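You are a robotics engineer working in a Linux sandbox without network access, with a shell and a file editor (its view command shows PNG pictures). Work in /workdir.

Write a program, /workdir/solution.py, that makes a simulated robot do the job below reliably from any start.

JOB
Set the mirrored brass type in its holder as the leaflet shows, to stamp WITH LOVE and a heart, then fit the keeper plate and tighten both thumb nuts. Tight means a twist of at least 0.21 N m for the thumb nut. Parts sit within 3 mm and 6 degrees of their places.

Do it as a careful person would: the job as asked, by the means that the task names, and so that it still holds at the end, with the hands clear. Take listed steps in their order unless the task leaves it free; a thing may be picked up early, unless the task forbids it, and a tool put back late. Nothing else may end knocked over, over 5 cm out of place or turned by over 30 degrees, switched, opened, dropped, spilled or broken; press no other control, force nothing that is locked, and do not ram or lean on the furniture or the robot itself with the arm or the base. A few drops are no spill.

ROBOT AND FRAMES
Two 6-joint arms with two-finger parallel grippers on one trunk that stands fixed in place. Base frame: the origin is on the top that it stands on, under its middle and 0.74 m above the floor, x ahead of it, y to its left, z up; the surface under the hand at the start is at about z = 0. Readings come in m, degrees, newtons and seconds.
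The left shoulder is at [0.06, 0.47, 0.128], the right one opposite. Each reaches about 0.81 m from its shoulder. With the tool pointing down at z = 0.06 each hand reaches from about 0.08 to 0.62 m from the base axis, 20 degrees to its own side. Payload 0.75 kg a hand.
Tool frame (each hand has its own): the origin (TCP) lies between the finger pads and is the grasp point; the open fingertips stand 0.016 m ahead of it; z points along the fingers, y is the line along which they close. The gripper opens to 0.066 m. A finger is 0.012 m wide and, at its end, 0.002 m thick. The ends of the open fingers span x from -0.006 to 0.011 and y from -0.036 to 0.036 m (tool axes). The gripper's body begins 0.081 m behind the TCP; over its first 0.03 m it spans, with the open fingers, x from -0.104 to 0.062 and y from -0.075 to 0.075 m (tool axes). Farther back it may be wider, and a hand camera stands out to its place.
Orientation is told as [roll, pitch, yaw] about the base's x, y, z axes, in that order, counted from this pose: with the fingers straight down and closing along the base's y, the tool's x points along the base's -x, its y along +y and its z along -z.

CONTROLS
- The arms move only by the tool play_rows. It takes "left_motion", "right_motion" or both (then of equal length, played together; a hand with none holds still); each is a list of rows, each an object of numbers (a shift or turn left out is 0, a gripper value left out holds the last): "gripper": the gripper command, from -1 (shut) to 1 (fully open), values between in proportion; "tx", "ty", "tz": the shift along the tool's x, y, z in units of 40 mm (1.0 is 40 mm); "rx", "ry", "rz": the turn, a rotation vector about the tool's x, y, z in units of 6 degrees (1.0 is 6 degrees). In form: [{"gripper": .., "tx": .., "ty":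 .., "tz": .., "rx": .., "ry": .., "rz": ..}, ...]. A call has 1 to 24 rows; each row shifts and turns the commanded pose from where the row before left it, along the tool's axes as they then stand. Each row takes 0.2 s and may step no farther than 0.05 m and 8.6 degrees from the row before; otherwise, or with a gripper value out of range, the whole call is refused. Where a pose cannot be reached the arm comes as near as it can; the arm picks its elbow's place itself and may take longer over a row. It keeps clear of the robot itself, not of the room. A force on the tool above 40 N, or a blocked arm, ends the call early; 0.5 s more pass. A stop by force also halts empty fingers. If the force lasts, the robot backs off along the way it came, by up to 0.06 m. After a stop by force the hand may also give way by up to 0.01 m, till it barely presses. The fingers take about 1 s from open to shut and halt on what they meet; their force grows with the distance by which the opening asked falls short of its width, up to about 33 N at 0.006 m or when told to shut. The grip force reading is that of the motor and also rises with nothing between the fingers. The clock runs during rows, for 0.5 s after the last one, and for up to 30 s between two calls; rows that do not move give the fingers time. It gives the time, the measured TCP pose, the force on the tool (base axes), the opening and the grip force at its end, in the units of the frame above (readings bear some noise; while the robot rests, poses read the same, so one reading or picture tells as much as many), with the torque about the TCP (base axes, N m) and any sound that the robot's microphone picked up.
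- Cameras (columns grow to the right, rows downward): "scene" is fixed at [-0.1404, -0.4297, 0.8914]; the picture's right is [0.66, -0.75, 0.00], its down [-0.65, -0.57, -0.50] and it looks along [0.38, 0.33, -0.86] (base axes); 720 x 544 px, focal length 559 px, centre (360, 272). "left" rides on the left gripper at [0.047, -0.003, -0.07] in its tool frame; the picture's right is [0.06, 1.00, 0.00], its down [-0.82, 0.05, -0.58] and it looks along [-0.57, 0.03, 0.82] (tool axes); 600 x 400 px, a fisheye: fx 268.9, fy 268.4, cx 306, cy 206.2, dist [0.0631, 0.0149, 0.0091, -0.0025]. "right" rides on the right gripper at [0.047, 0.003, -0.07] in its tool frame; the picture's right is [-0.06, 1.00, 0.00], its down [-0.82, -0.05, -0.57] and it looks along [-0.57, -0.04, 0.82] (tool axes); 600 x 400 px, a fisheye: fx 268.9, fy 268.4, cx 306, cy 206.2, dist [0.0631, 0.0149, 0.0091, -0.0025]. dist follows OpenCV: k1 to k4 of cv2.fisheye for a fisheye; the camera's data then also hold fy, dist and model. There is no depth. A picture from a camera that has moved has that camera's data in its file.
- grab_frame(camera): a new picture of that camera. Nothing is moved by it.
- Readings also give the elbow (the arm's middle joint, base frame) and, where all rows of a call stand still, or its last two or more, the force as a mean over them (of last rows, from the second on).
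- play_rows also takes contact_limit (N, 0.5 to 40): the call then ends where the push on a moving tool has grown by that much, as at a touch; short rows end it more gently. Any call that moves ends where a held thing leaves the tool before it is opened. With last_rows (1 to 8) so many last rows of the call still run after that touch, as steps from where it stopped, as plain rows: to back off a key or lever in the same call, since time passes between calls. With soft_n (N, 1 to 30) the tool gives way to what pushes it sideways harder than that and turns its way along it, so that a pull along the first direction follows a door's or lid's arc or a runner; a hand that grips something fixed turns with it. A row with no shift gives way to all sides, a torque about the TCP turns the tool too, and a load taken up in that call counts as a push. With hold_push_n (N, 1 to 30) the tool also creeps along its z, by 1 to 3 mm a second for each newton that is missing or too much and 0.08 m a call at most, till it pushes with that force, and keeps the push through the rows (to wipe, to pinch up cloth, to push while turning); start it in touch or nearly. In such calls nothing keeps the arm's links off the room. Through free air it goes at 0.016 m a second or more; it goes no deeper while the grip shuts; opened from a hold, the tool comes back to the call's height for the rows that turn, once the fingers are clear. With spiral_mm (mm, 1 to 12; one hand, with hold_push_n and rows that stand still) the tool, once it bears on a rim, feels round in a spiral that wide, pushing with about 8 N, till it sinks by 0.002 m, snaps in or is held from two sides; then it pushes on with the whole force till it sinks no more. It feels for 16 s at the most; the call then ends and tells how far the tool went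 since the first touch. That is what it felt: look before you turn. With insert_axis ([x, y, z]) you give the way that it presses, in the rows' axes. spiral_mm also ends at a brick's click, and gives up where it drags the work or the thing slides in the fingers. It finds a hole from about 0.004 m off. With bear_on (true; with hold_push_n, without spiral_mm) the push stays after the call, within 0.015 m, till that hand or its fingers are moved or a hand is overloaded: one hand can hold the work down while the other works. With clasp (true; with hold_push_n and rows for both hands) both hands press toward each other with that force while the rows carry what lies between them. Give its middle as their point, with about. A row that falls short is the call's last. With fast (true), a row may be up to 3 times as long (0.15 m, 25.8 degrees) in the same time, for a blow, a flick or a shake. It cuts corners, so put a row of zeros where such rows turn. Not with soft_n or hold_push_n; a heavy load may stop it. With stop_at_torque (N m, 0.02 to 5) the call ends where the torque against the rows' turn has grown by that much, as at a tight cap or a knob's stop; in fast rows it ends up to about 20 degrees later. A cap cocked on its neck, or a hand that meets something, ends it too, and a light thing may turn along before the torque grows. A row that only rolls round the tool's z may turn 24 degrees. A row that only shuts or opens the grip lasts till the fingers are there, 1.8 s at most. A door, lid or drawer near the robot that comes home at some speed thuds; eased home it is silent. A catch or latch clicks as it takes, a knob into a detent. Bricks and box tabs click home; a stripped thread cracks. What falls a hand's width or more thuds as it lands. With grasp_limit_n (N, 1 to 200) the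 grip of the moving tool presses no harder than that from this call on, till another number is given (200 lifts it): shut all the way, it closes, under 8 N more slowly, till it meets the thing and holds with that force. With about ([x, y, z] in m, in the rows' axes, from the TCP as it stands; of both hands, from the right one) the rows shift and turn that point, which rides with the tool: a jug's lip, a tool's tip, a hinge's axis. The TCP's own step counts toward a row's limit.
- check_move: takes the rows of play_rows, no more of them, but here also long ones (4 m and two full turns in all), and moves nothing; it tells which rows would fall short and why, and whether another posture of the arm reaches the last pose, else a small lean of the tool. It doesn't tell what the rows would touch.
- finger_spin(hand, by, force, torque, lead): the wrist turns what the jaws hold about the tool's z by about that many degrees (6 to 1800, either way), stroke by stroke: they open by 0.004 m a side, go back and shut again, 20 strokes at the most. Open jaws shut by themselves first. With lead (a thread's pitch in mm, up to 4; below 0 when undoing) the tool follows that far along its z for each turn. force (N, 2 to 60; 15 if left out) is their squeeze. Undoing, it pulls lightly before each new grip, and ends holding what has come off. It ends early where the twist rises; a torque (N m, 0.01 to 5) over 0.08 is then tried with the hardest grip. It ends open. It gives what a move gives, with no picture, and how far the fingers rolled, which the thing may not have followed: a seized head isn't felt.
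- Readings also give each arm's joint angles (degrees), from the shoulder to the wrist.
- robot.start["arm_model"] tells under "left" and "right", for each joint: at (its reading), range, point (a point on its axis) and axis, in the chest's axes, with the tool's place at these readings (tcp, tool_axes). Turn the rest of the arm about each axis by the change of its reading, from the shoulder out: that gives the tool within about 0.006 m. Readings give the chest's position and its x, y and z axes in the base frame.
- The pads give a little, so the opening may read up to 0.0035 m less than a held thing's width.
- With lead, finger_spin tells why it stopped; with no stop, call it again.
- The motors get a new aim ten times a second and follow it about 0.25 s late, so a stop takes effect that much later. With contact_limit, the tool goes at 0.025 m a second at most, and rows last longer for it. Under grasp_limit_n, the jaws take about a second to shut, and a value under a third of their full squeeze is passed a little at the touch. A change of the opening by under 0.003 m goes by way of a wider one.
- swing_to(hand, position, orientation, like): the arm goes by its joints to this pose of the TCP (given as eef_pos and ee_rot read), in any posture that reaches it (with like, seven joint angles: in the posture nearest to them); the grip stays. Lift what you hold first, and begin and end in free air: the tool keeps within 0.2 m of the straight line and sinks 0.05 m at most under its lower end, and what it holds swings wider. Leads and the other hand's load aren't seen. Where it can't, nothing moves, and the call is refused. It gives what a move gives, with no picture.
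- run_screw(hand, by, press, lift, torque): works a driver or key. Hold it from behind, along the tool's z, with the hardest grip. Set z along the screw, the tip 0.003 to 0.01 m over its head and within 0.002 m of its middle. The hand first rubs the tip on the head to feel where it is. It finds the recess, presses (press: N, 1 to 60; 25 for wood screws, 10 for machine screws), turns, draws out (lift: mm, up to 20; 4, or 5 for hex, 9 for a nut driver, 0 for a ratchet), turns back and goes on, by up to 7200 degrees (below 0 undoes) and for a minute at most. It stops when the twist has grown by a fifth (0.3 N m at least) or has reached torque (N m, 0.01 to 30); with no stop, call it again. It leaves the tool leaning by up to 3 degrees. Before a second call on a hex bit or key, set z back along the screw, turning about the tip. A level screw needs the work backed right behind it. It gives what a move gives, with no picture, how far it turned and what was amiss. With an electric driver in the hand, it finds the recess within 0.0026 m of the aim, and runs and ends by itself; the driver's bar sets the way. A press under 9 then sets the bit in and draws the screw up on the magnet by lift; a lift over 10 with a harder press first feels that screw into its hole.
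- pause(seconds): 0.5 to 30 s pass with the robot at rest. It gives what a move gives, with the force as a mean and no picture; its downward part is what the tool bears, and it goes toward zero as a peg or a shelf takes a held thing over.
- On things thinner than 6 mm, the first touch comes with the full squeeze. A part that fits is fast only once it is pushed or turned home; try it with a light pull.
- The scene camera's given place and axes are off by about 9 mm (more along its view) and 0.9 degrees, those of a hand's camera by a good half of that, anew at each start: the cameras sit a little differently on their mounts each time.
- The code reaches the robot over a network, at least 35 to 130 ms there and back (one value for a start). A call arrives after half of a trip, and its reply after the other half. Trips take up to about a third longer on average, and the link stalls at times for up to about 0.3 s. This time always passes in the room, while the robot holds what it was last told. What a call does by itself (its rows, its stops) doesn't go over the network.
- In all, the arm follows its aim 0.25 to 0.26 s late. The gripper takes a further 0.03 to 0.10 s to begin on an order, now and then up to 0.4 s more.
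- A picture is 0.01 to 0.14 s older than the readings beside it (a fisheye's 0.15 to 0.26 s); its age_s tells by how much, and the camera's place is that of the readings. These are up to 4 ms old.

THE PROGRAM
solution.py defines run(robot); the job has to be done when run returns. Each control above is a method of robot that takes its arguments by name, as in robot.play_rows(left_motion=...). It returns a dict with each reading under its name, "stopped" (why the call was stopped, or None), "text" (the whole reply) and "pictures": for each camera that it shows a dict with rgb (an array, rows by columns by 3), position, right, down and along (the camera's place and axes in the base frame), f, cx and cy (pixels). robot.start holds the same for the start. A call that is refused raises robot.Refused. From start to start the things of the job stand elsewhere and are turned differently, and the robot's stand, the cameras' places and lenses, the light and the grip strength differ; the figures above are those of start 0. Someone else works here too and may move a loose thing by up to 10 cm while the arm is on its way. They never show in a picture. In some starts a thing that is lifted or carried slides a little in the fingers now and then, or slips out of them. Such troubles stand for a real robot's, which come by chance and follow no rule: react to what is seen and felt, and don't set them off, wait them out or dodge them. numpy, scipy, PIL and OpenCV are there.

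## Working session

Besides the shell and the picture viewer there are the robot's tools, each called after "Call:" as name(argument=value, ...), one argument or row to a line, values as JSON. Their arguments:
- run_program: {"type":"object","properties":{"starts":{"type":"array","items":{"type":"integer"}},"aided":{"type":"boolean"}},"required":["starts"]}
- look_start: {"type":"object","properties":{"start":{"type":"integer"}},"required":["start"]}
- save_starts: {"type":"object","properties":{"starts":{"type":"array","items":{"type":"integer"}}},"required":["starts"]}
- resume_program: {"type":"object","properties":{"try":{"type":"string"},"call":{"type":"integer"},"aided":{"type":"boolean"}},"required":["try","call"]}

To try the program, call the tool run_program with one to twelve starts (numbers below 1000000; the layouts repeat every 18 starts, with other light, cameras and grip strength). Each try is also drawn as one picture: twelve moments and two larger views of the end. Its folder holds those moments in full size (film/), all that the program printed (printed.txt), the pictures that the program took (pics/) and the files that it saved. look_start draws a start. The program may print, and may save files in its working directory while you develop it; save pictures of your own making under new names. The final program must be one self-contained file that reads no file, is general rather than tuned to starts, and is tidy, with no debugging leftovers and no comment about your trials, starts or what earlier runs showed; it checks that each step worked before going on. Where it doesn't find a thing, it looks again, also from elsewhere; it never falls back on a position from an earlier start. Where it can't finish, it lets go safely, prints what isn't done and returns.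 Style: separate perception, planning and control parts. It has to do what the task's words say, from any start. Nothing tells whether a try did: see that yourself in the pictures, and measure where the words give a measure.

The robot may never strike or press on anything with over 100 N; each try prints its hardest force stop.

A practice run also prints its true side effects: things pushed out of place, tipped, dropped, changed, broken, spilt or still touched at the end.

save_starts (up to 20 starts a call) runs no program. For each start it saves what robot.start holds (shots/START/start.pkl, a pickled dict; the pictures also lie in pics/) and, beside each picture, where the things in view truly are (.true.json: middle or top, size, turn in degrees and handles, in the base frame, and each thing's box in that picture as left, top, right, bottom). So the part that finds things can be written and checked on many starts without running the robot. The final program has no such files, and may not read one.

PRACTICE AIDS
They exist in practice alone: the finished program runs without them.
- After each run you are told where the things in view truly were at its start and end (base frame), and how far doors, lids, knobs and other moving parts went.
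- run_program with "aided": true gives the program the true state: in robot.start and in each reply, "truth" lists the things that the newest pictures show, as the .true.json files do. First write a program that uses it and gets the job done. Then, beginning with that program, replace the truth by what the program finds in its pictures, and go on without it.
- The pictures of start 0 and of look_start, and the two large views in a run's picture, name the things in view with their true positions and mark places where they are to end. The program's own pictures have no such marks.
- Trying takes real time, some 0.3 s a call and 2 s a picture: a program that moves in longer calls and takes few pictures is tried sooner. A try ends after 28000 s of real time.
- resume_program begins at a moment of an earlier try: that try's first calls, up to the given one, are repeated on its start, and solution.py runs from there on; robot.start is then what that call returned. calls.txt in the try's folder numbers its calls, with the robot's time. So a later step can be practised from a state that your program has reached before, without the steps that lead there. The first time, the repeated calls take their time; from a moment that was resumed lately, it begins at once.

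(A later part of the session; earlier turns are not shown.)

Call:
run_program(
  starts=[126,127,128,129,130,131,132,133,134,135,136,137],
)

```text
start 126: the program ran to its end; ended at 746 s after 436 calls; force stops 0; side effects: none; picture: runs/038_start126/film.png
truly, at the start (base frame, m): steel type holder middle [0.237, -0.061, 0.027], turned -104.0 degrees; letter w type block middle [0.203, 0.108, 0.025], turned 180.0 degrees; letter i type block middle [0.437, -0.322, 0.025], turned -43.0 degrees; letter t type block middle [0.157, -0.349, 0.017], turned 71.0 degrees; letter h type block middle [0.152, -0.262, 0.017], turned -146.0 degrees; blank type block middle [0.34, 0.264, 0.021], turned 135.0 degrees; letter l type block middle [0.428, -0.071, 0.025], turned -99.0 degrees; letter o type block middle [0.387, 0.039, 0.025], turned 15.0 degrees; letter v type block middle [0.416, -0.291, 0.025], turned -92.0 degrees; letter e type block middle [0.236, -0.262, 0.025], turned -105.0 degrees; heart type block middle [0.19, 0.315, 0.017], turned 110.0 degrees; black keeper plate middle [0.34, -0.04, 0.023], turned -90.0 degrees; thumb nut middle [0.4, 0.244, 0.015], turned 180.0 degrees; thumb nut middle [0.398, -0.253, 0.015], turned -21.0 degrees; letter s type block middle [0.35, 0.16, 0.025], turned -90.0 degrees; letter n type block middle [0.295, 0.16, 0.025], turned -90.0 degrees
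truly, at the end (base frame, m): steel type holder middle [0.237, -0.061, 0.027], turned -104.0 degrees; letter w type block middle [0.221, -0.124, 0.039], turned -104.0 degrees; letter i type block middle [0.225, -0.11, 0.039], turned 76.0 degrees; letter t type block middle [0.228, -0.097, 0.039], turned -104.0 degrees; letter h type block middle [0.232, -0.082, 0.039], turned -103.0 degrees; blank type block middle [0.236, -0.068, 0.035], turned -104.0 degrees; letter l type block middle [0.239, -0.054, 0.039], turned -104.0 degrees; letter o type block middle [0.242, -0.041, 0.039], turned -104.0 degrees; letter v type block middle [0.245, -0.027, 0.039], turned -104.0 degrees; letter e type block middle [0.248, -0.013, 0.039], turned -104.0 degrees; heart type block middle [0.252, 0.001, 0.039], turned -103.0 degrees; black keeper plate middle [0.237, -0.062, 0.032], turned -104.0 degrees; thumb nut middle [0.263, 0.048, 0.041], turned 126.0 degrees; thumb nut middle [0.211, -0.17, 0.041], turned -32.0 degrees; letter a type block middle [0.24, 0.19, 0.025], turned -90.0 degrees; letter n type block middle [0.295, 0.16, 0.025], turned -90.0 degrees
END []

start 127: the program ran to its end; ended at 852 s after 493 calls; force stops 0; side effects: none; picture: runs/038_start127/film.png
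truly, at the start (base frame, m): steel type holder middle [0.152, -0.018, 0.024], turned 72.0 degrees; letter w type block middle [0.166, 0.195, 0.017], turned 163.0 degrees; letter i type block middle [0.294, -0.067, 0.025], turned 29.0 degrees; letter t type block middle [0.245, -0.347, 0.017], turned 135.0 degrees; letter h type block middle [0.292, -0.001, 0.025], turned 149.0 degrees; blank type block middle [0.405, 0.094, 0.021], turned -153.0 degrees; letter l type block middle [0.32, -0.236, 0.025], turned -4.0 degrees; letter o type block middle [0.239, 0.368, 0.017], turned 124.0 degrees; letter v type block middle [0.173, -0.344, 0.017], turned -11.0 degrees; letter e type block middle [0.255, 0.003, 0.025], turned -83.0 degrees; heart type block middle [0.267, 0.314, 0.025], turned 78.0 degrees; black keeper plate middle [0.34, 0.01, 0.023], turned -90.0 degrees; thumb nut middle [0.45, 0.015, 0.009], turned 94.0 degrees; thumb nut middle [0.255, 0.098, 0.015], turned 25.0 degrees; letter s type block middle [0.35, 0.21, 0.025], turned -90.0 degrees; letter a type block middle [0.24, 0.24, 0.025], turned -90.0 degrees
truly, at the end (base frame, m): steel type holder middle [0.15, -0.018, 0.024], turned 73.0 degrees; letter w type block middle [0.129, -0.08, 0.034], turned -107.0 degrees; letter i type block middle [0.133, -0.066, 0.034], turned 73.0 degrees; letter t type block middle [0.138, -0.052, 0.035], turned -107.0 degrees; letter h type block middle [0.142, -0.039, 0.035], turned 73.0 degrees; blank type block middle [0.146, -0.025, 0.031], turned 73.0 degrees; letter l type block middle [0.15, -0.012, 0.035], turned -107.0 degrees; letter o type block middle [0.155, 0.003, 0.036], turned 73.0 degrees; letter v type block middle [0.159, 0.016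, 0.036], turned -107.0 degrees; letter e type block middle [0.163, 0.03, 0.036], turned -107.0 degrees; heart type block middle [0.168, 0.044, 0.037], turned -107.0 degrees; black keeper plate middle [0.149, -0.018, 0.029], turned -107.0 degrees; thumb nut middle [0.183, 0.089, 0.04], turned 146.0 degrees; thumb nut middle [0.115, -0.124, 0.036], turned 143.0 degrees; letter a type block middle [0.24, 0.24, 0.025], turned -90.0 degrees; letter n type block middle [0.295, 0.21, 0.025], turned -90.0 degrees
END []

start 128: the program ran to its end; ended at 1209 s after 665 calls; force stops 0; side effects: none; picture: runs/038_start128/film.png
truly, at the start (base frame, m): steel type holder middle [0.204, 0.052, 0.027], turned -90.0 degrees; letter w type block middle [0.094, 0.346, 0.017], turned -170.0 degrees; letter i type block middle [0.123, -0.263, 0.007], turned -173.0 degrees; letter t type block middle [0.368, -0.129, 0.025], turned -109.0 degrees; letter h type block middle [0.129, 0.05, 0.007], turned 26.0 degrees; blank type block middle [0.262, 0.345, 0.021], turned 152.0 degrees; letter l type block middle [0.143, -0.195, 0.017], turned -97.0 degrees; letter o type block middle [0.117, 0.109, 0.017], turned 36.0 degrees; letter v type block middle [0.248, -0.28, 0.007], turned -69.0 degrees; letter e type block middle [0.203, -0.248, 0.025], turned -134.0 degrees; heart type block middle [0.154, 0.229, 0.025], turned 0.0 degrees; black keeper plate middle [0.292, 0.052, 0.023], turned -90.0 degrees; thumb nut middle [0.329, 0.358, 0.015], turned -118.0 degrees; thumb nut middle [0.384, -0.054, 0.015], turned -55.0 degrees; letter s type block middle [0.301, 0.252, 0.025], turned -90.0 degrees; letter n type block middle [0.246, 0.252, 0.025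], turned -90.0 degrees
truly, at the end (base frame, m): steel type holder middle [0.204, 0.051, 0.027], turned -90.0 degrees; letter w type block middle [0.204, -0.014, 0.039], turned -90.0 degrees; letter i type block middle [0.204, 0.0, 0.039], turned -90.0 degrees; letter t type block middle [0.204, 0.014, 0.039], turned -90.0 degrees; letter h type block middle [0.204, 0.029, 0.039], turned 90.0 degrees; blank type block middle [0.204, 0.044, 0.035], turned 90.0 degrees; letter l type block middle [0.204, 0.058, 0.039], turned -90.0 degrees; letter o type block middle [0.204, 0.073, 0.039], turned 90.0 degrees; letter v type block middle [0.204, 0.087, 0.039], turned -90.0 degrees; letter e type block middle [0.204, 0.101, 0.039], turned -90.0 degrees; heart type block middle [0.204, 0.115, 0.039], turned -90.0 degrees; black keeper plate middle [0.205, 0.05, 0.032], turned -90.0 degrees; thumb nut middle [0.204, 0.163, 0.041], turned 178.0 degrees; thumb nut middle [0.205, -0.061, 0.041], turned -57.0 degrees; letter a type block middle [0.191, 0.281, 0.025], turned -90.0 degrees; letter n type block middle [0.246, 0.252, 0.025], turned -90.0 degrees
END []

start 129: the program ran to its end; ended at 1033 s after 625 calls; force stops 0; side effects: none; picture: runs/038_start129/film.png
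truly, at the start (base frame, m): steel type holder middle [0.202, 0.01, 0.027], turned -90.0 degrees; letter w type block middle [0.351, -0.019, 0.025], turned 17.0 degrees; letter i type block middle [0.114, -0.021, 0.017], turned 14.0 degrees; letter t type block middle [0.377, -0.2, 0.025], turned 20.0 degrees; letter h type block middle [0.317, -0.191, 0.025], turned 115.0 degrees; blank type block middle [0.093, 0.198, 0.013], turned 97.0 degrees; letter l type block middle [0.289, -0.34, 0.007], turned 116.0 degrees; letter o type block middle [0.392, 0.351, 0.017], turned 115.0 degrees; letter v type block middle [0.377, -0.253, 0.025], turned -66.0 degrees; letter e type block middle [0.347, -0.088, 0.025], turned 140.0 degrees; heart type block middle [0.112, 0.276, 0.007], turned -155.0 degrees; black keeper plate middle [0.29, 0.01, 0.023], turned -90.0 degrees; thumb nut middle [0.397, 0.052, 0.011], turned 172.0 degrees; thumb nut middle [0.369, 0.135, 0.015], turned -73.0 degrees; type board middle [0.27, 0.01, 0.01], turned -90.0 degrees; type leaflet middle [0.554, 0.008, 0.133], turned -89.0 degrees
truly, at the end (base frame, m): steel type holder middle [0.197, -0.001, 0.027], turned -92.0 degrees; letter w type block middle [0.195, -0.065, 0.039], turned -92.0 degrees; letter i type block middle [0.195, -0.051, 0.039], turned 88.0 degrees; letter t type block middle [0.196, -0.037, 0.039], turned -92.0 degrees; letter h type block middle [0.196, -0.023, 0.039], turned 88.0 degrees; blank type block middle [0.196, -0.009, 0.035], turned 88.0 degrees; letter l type block middle [0.197, 0.005, 0.039], turned -90.0 degrees; letter o type block middle [0.198, 0.02, 0.039], turned 89.0 degrees; letter v type block middle [0.198, 0.034, 0.039], turned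 -91.0 degrees; letter e type block middle [0.198, 0.048, 0.039], turned -92.0 degrees; heart type block middle [0.199, 0.063, 0.039], turned -92.0 degrees; black keeper plate middle [0.197, 0.0, 0.032], turned -92.0 degrees; thumb nut middle [0.201, 0.111, 0.041], turned 126.0 degrees; thumb nut middle [0.193, -0.113, 0.041], turned 12.0 degrees; letter a type block middle [0.19, 0.24, 0.025], turned -90.0 degrees; letter n type block middle [0.245, 0.21, 0.025], turned -90.0 degrees
END []

start 130: the program ran to its end; ended at 879 s after 514 calls; force stops 0; side effects: none; picture: runs/038_start130/film.png
truly, at the start (base frame, m): steel type holder middle [0.145, -0.019, 0.026], turned 82.0 degrees; letter w type block middle [0.23, 0.092, 0.025], turned -115.0 degrees; letter i type block middle [0.118, -0.31, 0.007], turned -166.0 degrees; letter t type block middle [0.312, -0.151, 0.025], turned -36.0 degrees; letter h type block middle [0.363, -0.24, 0.025], turned 142.0 degrees; blank type block middle [0.337, -0.017, 0.021], turned 137.0 degrees; letter l type block middle [0.241, -0.14, 0.025], turned 69.0 degrees; letter o type block middle [0.065, 0.324, 0.017], turned 6.0 degrees; letter v type block middle [0.244, -0.097, 0.025], turned -8.0 degrees; letter e type block middle [0.384, -0.289, 0.025], turned -39.0 degrees; heart type block middle [0.089, 0.247, 0.017], turned -98.0 degrees; black keeper plate middle [0.29, 0.01, 0.023], turned -90.0 degrees; thumb nut middle [0.058, 0.122, 0.007], turned -6.0 degrees; thumb nut middle [0.2, 0.156, 0.015], turned -145.0 degrees; type leaflet middle [0.528, -0.016, 0.133], turned -87.0 degrees; type board middle [0.27, 0.01, 0.01], turned -90.0 degrees
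truly, at the end (base frame, m): steel type holder middle [0.14, -0.018, 0.026], turned 84.0 degrees; letter w type block middle [0.131, -0.079, 0.036], turned -96.0 degrees; letter i type block middle [0.133, -0.065, 0.036], turned -96.0 degrees; letter t type block middle [0.134, -0.051, 0.036], turned -96.0 degrees; letter h type block middle [0.136, -0.037, 0.037], turned -96.0 degrees; blank type block middle [0.138, -0.023, 0.033], turned 84.0 degrees; letter l type block middle [0.139, -0.009, 0.037], turned -96.0 degrees; letter o type block middle [0.141, 0.005, 0.037], turned 84.0 degrees; letter v type block middle [0.142, 0.019, 0.038], turned -96.0 degrees; letter e type block middle [0.144, 0.033, 0.038], turned -96.0 degrees; heart type block middle [0.145, 0.047, 0.038], turned -96.0 degrees; black keeper plate middle [0.139, -0.016, 0.031], turned -96.0 degrees; thumb nut middle [0.15, 0.093, 0.042], turned -17.0 degrees; thumb nut middle [0.126, -0.129, 0.038], turned 9.0 degrees; letter a type block middle [0.191, 0.24, 0.025], turned -90.0 degrees; letter n type block middle [0.246, 0.21, 0.025], turned -90.0 degrees
END []

start 131: the program ran to its end; ended at 1013 s after 583 calls; force stops 0; side effects: none; picture: runs/038_start131/film.png
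truly, at the start (base frame, m): steel type holder middle [0.252, 0.06, 0.027], turned -90.0 degrees; letter w type block middle [0.16, 0.3, 0.009], turned -90.0 degrees; letter i type block middle [0.154, -0.039, 0.017], turned 106.0 degrees; letter t type block middle [0.439, 0.108, 0.025], turned -42.0 degrees; letter h type block middle [0.431, -0.236, 0.025], turned 86.0 degrees; blank type block middle [0.111, 0.302, 0.013], turned 138.0 degrees; letter l type block middle [0.227, -0.335, 0.017], turned 128.0 degrees; letter o type block middle [0.262, 0.404, 0.007], turned 43.0 degrees; letter v type block middle [0.268, -0.259, 0.017], turned 90.0 degrees; letter e type block middle [0.405, -0.132, 0.025], turned 114.0 degrees; heart type block middle [0.141, 0.229, 0.017], turned -3.0 degrees; black keeper plate middle [0.34, 0.06, 0.023], turned -90.0 degrees; thumb nut middle [0.191, 0.185, 0.01], turned 164.0 degrees; thumb nut middle [0.393, 0.004, 0.015], turned -17.0 degrees; type board middle [0.32, 0.06, 0.01], turned -90.0 degrees; letter s type block middle [0.35, 0.26, 0.025], turned -90.0 degrees
truly, at the end (base frame, m): steel type holder middle [0.251, 0.06, 0.027], turned -90.0 degrees; letter w type block middle [0.251, -0.005, 0.039], turned -90.0 degrees; letter i type block middle [0.251, 0.01, 0.039], turned 90.0 degrees; letter t type block middle [0.251, 0.024, 0.039], turned -90.0 degrees; letter h type block middle [0.251, 0.038, 0.039], turned 90.0 degrees; blank type block middle [0.251, 0.053, 0.035], turned 90.0 degrees; letter l type block middle [0.251, 0.067, 0.039], turned -90.0 degrees; letter o type block middle [0.251, 0.081, 0.039], turned 90.0 degrees; letter v type block middle [0.251, 0.095, 0.039], turned -90.0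 degrees; letter e type block middle [0.251, 0.109, 0.039], turned -90.0 degrees; heart type block middle [0.251, 0.125, 0.039], turned -90.0 degrees; black keeper plate middle [0.251, 0.06, 0.032], turned -90.0 degrees; thumb nut middle [0.252, 0.172, 0.041], turned -57.0 degrees; thumb nut middle [0.251, -0.052, 0.041], turned -69.0 degrees; letter a type block middle [0.24, 0.29, 0.025], turned -90.0 degrees; letter n type block middle [0.295, 0.26, 0.025], turned -90.0 degrees
END []

start 132: the program ran to its end; ended at 894 s after 528 calls; force stops 0; side effects: none; picture: runs/038_start132/film.png
truly, at the start (base frame, m): steel type holder middle [0.202, -0.04, 0.027], turned -90.0 degrees; letter w type block middle [0.22, 0.303, 0.009], turned -15.0 degrees; letter i type block middle [0.353, -0.159, 0.025], turned -133.0 degrees; letter t type block middle [0.413, -0.245, 0.007], turned 157.0 degrees; letter h type block middle [0.342, -0.266, 0.025], turned -75.0 degrees; blank type block middle [0.198, 0.296, 0.007], turned -97.0 degrees; letter l type block middle [0.002, -0.141, 0.017], turned 41.0 degrees; letter o type block middle [0.079, 0.234, 0.017], turned 75.0 degrees; letter v type block middle [0.124, -0.356, 0.007], turned -169.0 degrees; letter e type block middle [0.104, -0.086, 0.017], turned -110.0 degrees; heart type block middle [0.344, 0.25, 0.025], turned -78.0 degrees; black keeper plate middle [0.29, -0.04, 0.023], turned -90.0 degrees; thumb nut middle [0.102, 0.138, 0.007], turned -153.0 degrees; thumb nut middle [0.268, -0.413, 0.007], turned 113.0 degrees; type board middle [0.27, -0.04, 0.01], turned -90.0 degrees; letter s type block middle [0.3, 0.16, 0.025], turned -90.0 degrees
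truly, at the end (base frame, m): steel type holder middle [0.202, -0.04, 0.027], turned -90.0 degrees; letter w type block middle [0.203, -0.104, 0.039], turned -90.0 degrees; letter i type block middle [0.203, -0.09, 0.039], turned -90.0 degrees; letter t type block middle [0.202, -0.076, 0.039], turned -90.0 degrees; letter h type block middle [0.202, -0.062, 0.039], turned -90.0 degrees; blank type block middle [0.202, -0.048, 0.035], turned -90.0 degrees; letter l type block middle [0.202, -0.033, 0.039], turned -90.0 degrees; letter o type block middle [0.202, -0.019, 0.039], turned 90.0 degrees; letter v type block middle [0.202, -0.004, 0.039], turned -90.0 degrees; letter e type block middle [0.202, 0.01, 0.039], turned -89.0 degrees; heart type block middle [0.202, 0.025, 0.039], turned -89.0 degrees; black keeper plate middle [0.203, -0.039, 0.032], turned -90.0 degrees; thumb nut middle [0.202, 0.072, 0.041], turned -159.0 degrees; thumb nut middle [0.202, -0.152, 0.041], turned 149.0 degrees; letter a type block middle [0.19, 0.19, 0.025], turned -90.0 degrees; letter n type block middle [0.245, 0.16, 0.025], turned -90.0 degrees
END []

start 133: the program ran to its end; ended at 896 s after 537 calls; force stops 0; side effects: none; picture: runs/038_start133/film.png
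truly, at the start (base frame, m): steel type holder middle [0.252, 0.06, 0.027], turned -90.0 degrees; letter w type block middle [0.434, 0.112, 0.025], turned -28.0 degrees; letter i type block middle [0.08, -0.07, 0.017], turned -120.0 degrees; letter t type block middle [0.303, -0.288, 0.017], turned -97.0 degrees; letter h type block middle [0.388, -0.288, 0.009], turned 8.0 degrees; blank type block middle [0.224, 0.395, 0.013], turned -35.0 degrees; letter l type block middle [0.247, -0.28, 0.017], turned 21.0 degrees; letter o type block middle [0.288, 0.405, 0.017], turned 58.0 degrees; letter v type block middle [0.334, -0.22, 0.025], turned -70.0 degrees; letter e type block middle [0.4, -0.137, 0.025], turned 164.0 degrees; heart type block middle [0.117, 0.262, 0.017], turned -54.0 degrees; black keeper plate middle [0.34, 0.06, 0.023], turned -90.0 degrees; thumb nut middle [0.4, -0.004, 0.015], turned 124.0 degrees; thumb nut middle [0.157, -0.269, 0.007], turned 8.0 degrees; type board middle [0.32, 0.06, 0.01], turned -90.0 degrees; letter n type block middle [0.295, 0.26, 0.025], turned -90.0 degrees
truly, at the end (base frame, m): steel type holder middle [0.252, 0.06, 0.027], turned -90.0 degrees; letter w type block middle [0.251, -0.005, 0.039], turned -90.0 degrees; letter i type block middle [0.251, 0.009, 0.039], turned 90.0 degrees; letter t type block middle [0.251, 0.023, 0.039], turned -90.0 degrees; letter h type block middle [0.251, 0.037, 0.039], turned 90.0 degrees; blank type block middle [0.251, 0.051, 0.035], turned -90.0 degrees; letter l type block middle [0.251, 0.067, 0.039], turned -90.0 degrees; letter o type block middle [0.251, 0.081, 0.039], turned -90.0 degrees; letter v type block middle [0.251, 0.095, 0.039], turned -90.0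 degrees; letter e type block middle [0.251, 0.109, 0.039], turned -90.0 degrees; heart type block middle [0.251, 0.123, 0.039], turned -90.0 degrees; black keeper plate middle [0.251, 0.059, 0.032], turned -90.0 degrees; thumb nut middle [0.252, 0.172, 0.041], turned 120.0 degrees; thumb nut middle [0.251, -0.052, 0.041], turned -17.0 degrees; letter a type block middle [0.24, 0.29, 0.025], turned -90.0 degrees; letter n type block middle [0.295, 0.26, 0.025], turned -90.0 degrees
END []

start 134: the program ran to its end; ended at 759 s after 449 calls; force stops 0; side effects: none; picture: runs/038_start134/film.png
truly, at the start (base frame, m): steel type holder middle [0.252, 0.06, 0.027], turned -90.0 degrees; letter w type block middle [0.419, 0.278, 0.025], turned 28.0 degrees; letter i type block middle [0.419, -0.246, 0.025], turned 57.0 degrees; letter t type block middle [0.284, -0.134, 0.025], turned -26.0 degrees; letter h type block middle [0.25, -0.228, 0.025], turned 98.0 degrees; blank type block middle [0.144, 0.14, 0.013], turned 158.0 degrees; letter l type block middle [0.396, 0.081, 0.025], turned -132.0 degrees; letter o type block middle [0.432, 0.093, 0.025], turned -162.0 degrees; letter v type block middle [0.345, -0.248, 0.025], turned 144.0 degrees; letter e type block middle [0.151, 0.023, 0.017], turned 32.0 degrees; heart type block middle [0.377, 0.288, 0.025], turned -98.0 degrees; black keeper plate middle [0.34, 0.06, 0.023], turned -90.0 degrees; thumb nut middle [0.431, 0.03, 0.015], turned -44.0 degrees; thumb nut middle [0.445, -0.116, 0.012], turned -63.0 degrees; letter s type block middle [0.35, 0.26, 0.025], turned -90.0 degrees; letter n type block middle [0.295, 0.26, 0.025], turned -90.0 degrees
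truly, at the end (base frame, m): steel type holder middle [0.252, 0.06, 0.027], turned -90.0 degrees; letter w type block middle [0.251, -0.005, 0.039], turned -90.0 degrees; letter i type block middle [0.252, 0.009, 0.039], turned 90.0 degrees; letter t type block middle [0.251, 0.024, 0.039], turned -89.0 degrees; letter h type block middle [0.251, 0.038, 0.039], turned 91.0 degrees; blank type block middle [0.252, 0.052, 0.035], turned 90.0 degrees; letter l type block middle [0.252, 0.067, 0.039], turned -90.0 degrees; letter o type block middle [0.252, 0.081, 0.039], turned 90.0 degrees; letter v type block middle [0.252, 0.095, 0.039], turned -90.0 degrees; letter e type block middle [0.251, 0.109, 0.039], turned -90.0 degrees; heart type block middle [0.251, 0.125, 0.039], turned -90.0 degrees; black keeper plate middle [0.251, 0.06, 0.032], turned -90.0 degrees; thumb nut middle [0.252, 0.172, 0.041], turned 115.0 degrees; thumb nut middle [0.252, -0.052, 0.041], turned -70.0 degrees; letter a type block middle [0.24, 0.29, 0.025], turned -90.0 degrees; letter n type block middle [0.295, 0.26, 0.025], turned -90.0 degrees
END []

start 135: the program ran to its end; ended at 795 s after 482 calls; force stops 0; side effects: none; picture: runs/038_start135/film.png
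truly, at the start (base frame, m): steel type holder middle [0.202, 0.06, 0.027], turned -90.0 degrees; letter w type block middle [0.384, 0.115, 0.025], turned -97.0 degrees; letter i type block middle [0.388, 0.068, 0.025], turned -83.0 degrees; letter t type block middle [0.232, -0.189, 0.025], turned 159.0 degrees; letter h type block middle [0.424, 0.045, 0.009], turned 105.0 degrees; blank type block middle [0.335, 0.049, 0.021], turned -86.0 degrees; letter l type block middle [0.117, -0.196, 0.009], turned 89.0 degrees; letter o type block middle [0.209, 0.419, 0.017], turned 63.0 degrees; letter v type block middle [0.207, -0.288, 0.017], turned -77.0 degrees; letter e type block middle [0.116, 0.054, 0.017], turned 89.0 degrees; heart type block middle [0.367, 0.399, 0.017], turned 68.0 degrees; black keeper plate middle [0.29, 0.06, 0.023], turned -90.0 degrees; thumb nut middle [0.075, 0.247, 0.007], turned 102.0 degrees; thumb nut middle [0.356, -0.025, 0.015], turned 113.0 degrees; letter s type block middle [0.3, 0.26, 0.025], turned -90.0 degrees; type board middle [0.27, 0.06, 0.01], turned -90.0 degrees
truly, at the end (base frame, m): steel type holder middle [0.202, 0.059, 0.027], turned -90.0 degrees; letter w type block middle [0.201, -0.006, 0.039], turned -90.0 degrees; letter i type block middle [0.201, 0.009, 0.039], turned -90.0 degrees; letter t type block middle [0.201, 0.023, 0.039], turned -90.0 degrees; letter h type block middle [0.201, 0.038, 0.039], turned 90.0 degrees; blank type block middle [0.201, 0.052, 0.035], turned -90.0 degrees; letter l type block middle [0.201, 0.066, 0.039], turned -90.0 degrees; letter o type block middle [0.201, 0.08, 0.039], turned 90.0 degrees; letter v type block middle [0.201, 0.094, 0.039], turned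 -90.0 degrees; letter e type block middle [0.201, 0.108, 0.039], turned -90.0 degrees; heart type block middle [0.201, 0.123, 0.039], turned -90.0 degrees; black keeper plate middle [0.2, 0.058, 0.032], turned -90.0 degrees; thumb nut middle [0.202, 0.171, 0.041], turned 115.0 degrees; thumb nut middle [0.201, -0.053, 0.041], turned 124.0 degrees; letter a type block middle [0.19, 0.29, 0.025], turned -90.0 degrees; letter n type block middle [0.245, 0.26, 0.025], turned -90.0 degrees
END []

start 136: the program ran to its end; ended at 1189 s after 657 calls; force stops 0; side effects: none; picture: runs/038_start136/film.png
truly, at the start (base frame, m): steel type holder middle [0.152, 0.06, 0.027], turned -90.0 degrees; letter w type block middle [0.222, 0.355, 0.025], turned -54.0 degrees; letter i type block middle [0.081, 0.071, 0.017], turned -55.0 degrees; letter t type block middle [0.354, -0.212, 0.017], turned 111.0 degrees; letter h type block middle [0.063, -0.296, 0.017], turned -101.0 degrees; blank type block middle [0.104, 0.276, 0.021], turned 116.0 degrees; letter l type block middle [0.375, -0.029, 0.009], turned 105.0 degrees; letter o type block middle [0.334, 0.047, 0.025], turned -118.0 degrees; letter v type block middle [0.223, -0.249, 0.025], turned -140.0 degrees; letter e type block middle [0.141, -0.28, 0.007], turned -73.0 degrees; heart type block middle [0.381, 0.371, 0.017], turned 120.0 degrees; black keeper plate middle [0.24, 0.06, 0.023], turned -90.0 degrees; thumb nut middle [0.137, 0.345, 0.015], turned -31.0 degrees; thumb nut middle [0.178, -0.15, 0.015], turned -21.0 degrees; letter s type block middle [0.25, 0.26, 0.025], turned -90.0 degrees; letter n type block middle [0.195, 0.26, 0.025], turned -90.0 degrees
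truly, at the end (base frame, m): steel type holder middle [0.152, 0.06, 0.027], turned -90.0 degrees; letter w type block middle [0.153, -0.004, 0.039], turned -90.0 degrees; letter i type block middle [0.152, 0.01, 0.039], turned 89.0 degrees; letter t type block middle [0.152, 0.024, 0.039], turned -90.0 degrees; letter h type block middle [0.152, 0.038, 0.039], turned 90.0 degrees; blank type block middle [0.152, 0.053, 0.035], turned 90.0 degrees; letter l type block middle [0.152, 0.067, 0.039], turned -90.0 degrees; letter o type block middle [0.152, 0.081, 0.039], turned -90.0 degrees; letter v type block middle [0.152, 0.095, 0.039], turned -90.0 degrees; letter e type block middle [0.152, 0.109, 0.039], turned -89.0 degrees; heart type block middle [0.152, 0.125, 0.039], turned -90.0 degrees; black keeper plate middle [0.152, 0.06, 0.032], turned -90.0 degrees; thumb nut middle [0.152, 0.172, 0.041], turned 148.0 degrees; thumb nut middle [0.152, -0.052, 0.041], turned -41.0 degrees; letter s type block middle [0.25, 0.26, 0.025], turned -90.0 degrees; letter n type block middle [0.195, 0.26, 0.025], turned -90.0 degrees
END []

start 137: the program ran to its end; ended at 935 s after 557 calls; force stops 0; side effects: none; picture: runs/038_start137/film.png
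truly, at the start (base frame, m): steel type holder middle [0.252, 0.06, 0.027], turned -90.0 degrees; letter w type block middle [0.307, 0.358, 0.025], turned 48.0 degrees; letter i type block middle [0.158, -0.022, 0.009], turned -85.0 degrees; letter t type block middle [0.169, -0.294, 0.017], turned -22.0 degrees; letter h type block middle [0.426, -0.132, 0.025], turned 121.0 degrees; blank type block middle [0.292, 0.217, 0.021], turned 180.0 degrees; letter l type block middle [0.315, -0.258, 0.017], turned -86.0 degrees; letter o type block middle [0.412, 0.127, 0.025], turned 69.0 degrees; letter v type block middle [0.148, -0.123, 0.017], turned -137.0 degrees; letter e type block middle [0.291, -0.114, 0.025], turned -74.0 degrees; heart type block middle [0.349, 0.211, 0.025], turned 171.0 degrees; black keeper plate middle [0.34, 0.06, 0.023], turned -90.0 degrees; thumb nut middle [0.186, 0.438, 0.007], turned 67.0 degrees; thumb nut middle [0.331, -0.321, 0.007], turned 62.0 degrees; type board middle [0.32, 0.06, 0.01], turned -90.0 degrees; letter s type block middle [0.35, 0.26, 0.025], turned -90.0 degrees
truly, at the end (base frame, m): steel type holder middle [0.252, 0.06, 0.027], turned -90.0 degrees; letter w type block middle [0.252, -0.005, 0.039], turned -90.0 degrees; letter i type block middle [0.252, 0.009, 0.039], turned -90.0 degrees; letter t type block middle [0.252, 0.024, 0.039], turned -90.0 degrees; letter h type block middle [0.252, 0.038, 0.039], turned 90.0 degrees; blank type block middle [0.252, 0.052, 0.035], turned 91.0 degrees; letter l type block middle [0.252, 0.066, 0.039], turned -89.0 degrees; letter o type block middle [0.252, 0.081, 0.039], turned 90.0 degrees; letter v type block middle [0.252, 0.095, 0.039], turned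 -90.0 degrees; letter e type block middle [0.252, 0.109, 0.039], turned -90.0 degrees; heart type block middle [0.252, 0.124, 0.039], turned -90.0 degrees; black keeper plate middle [0.252, 0.059, 0.032], turned -90.0 degrees; thumb nut middle [0.252, 0.172, 0.041], turned 165.0 degrees; thumb nut middle [0.252, -0.052, 0.041], turned 71.0 degrees; letter a type block middle [0.24, 0.29, 0.025], turned -90.0 degrees; letter n type block middle [0.295, 0.26, 0.025], turned -90.0 degrees
END []
```

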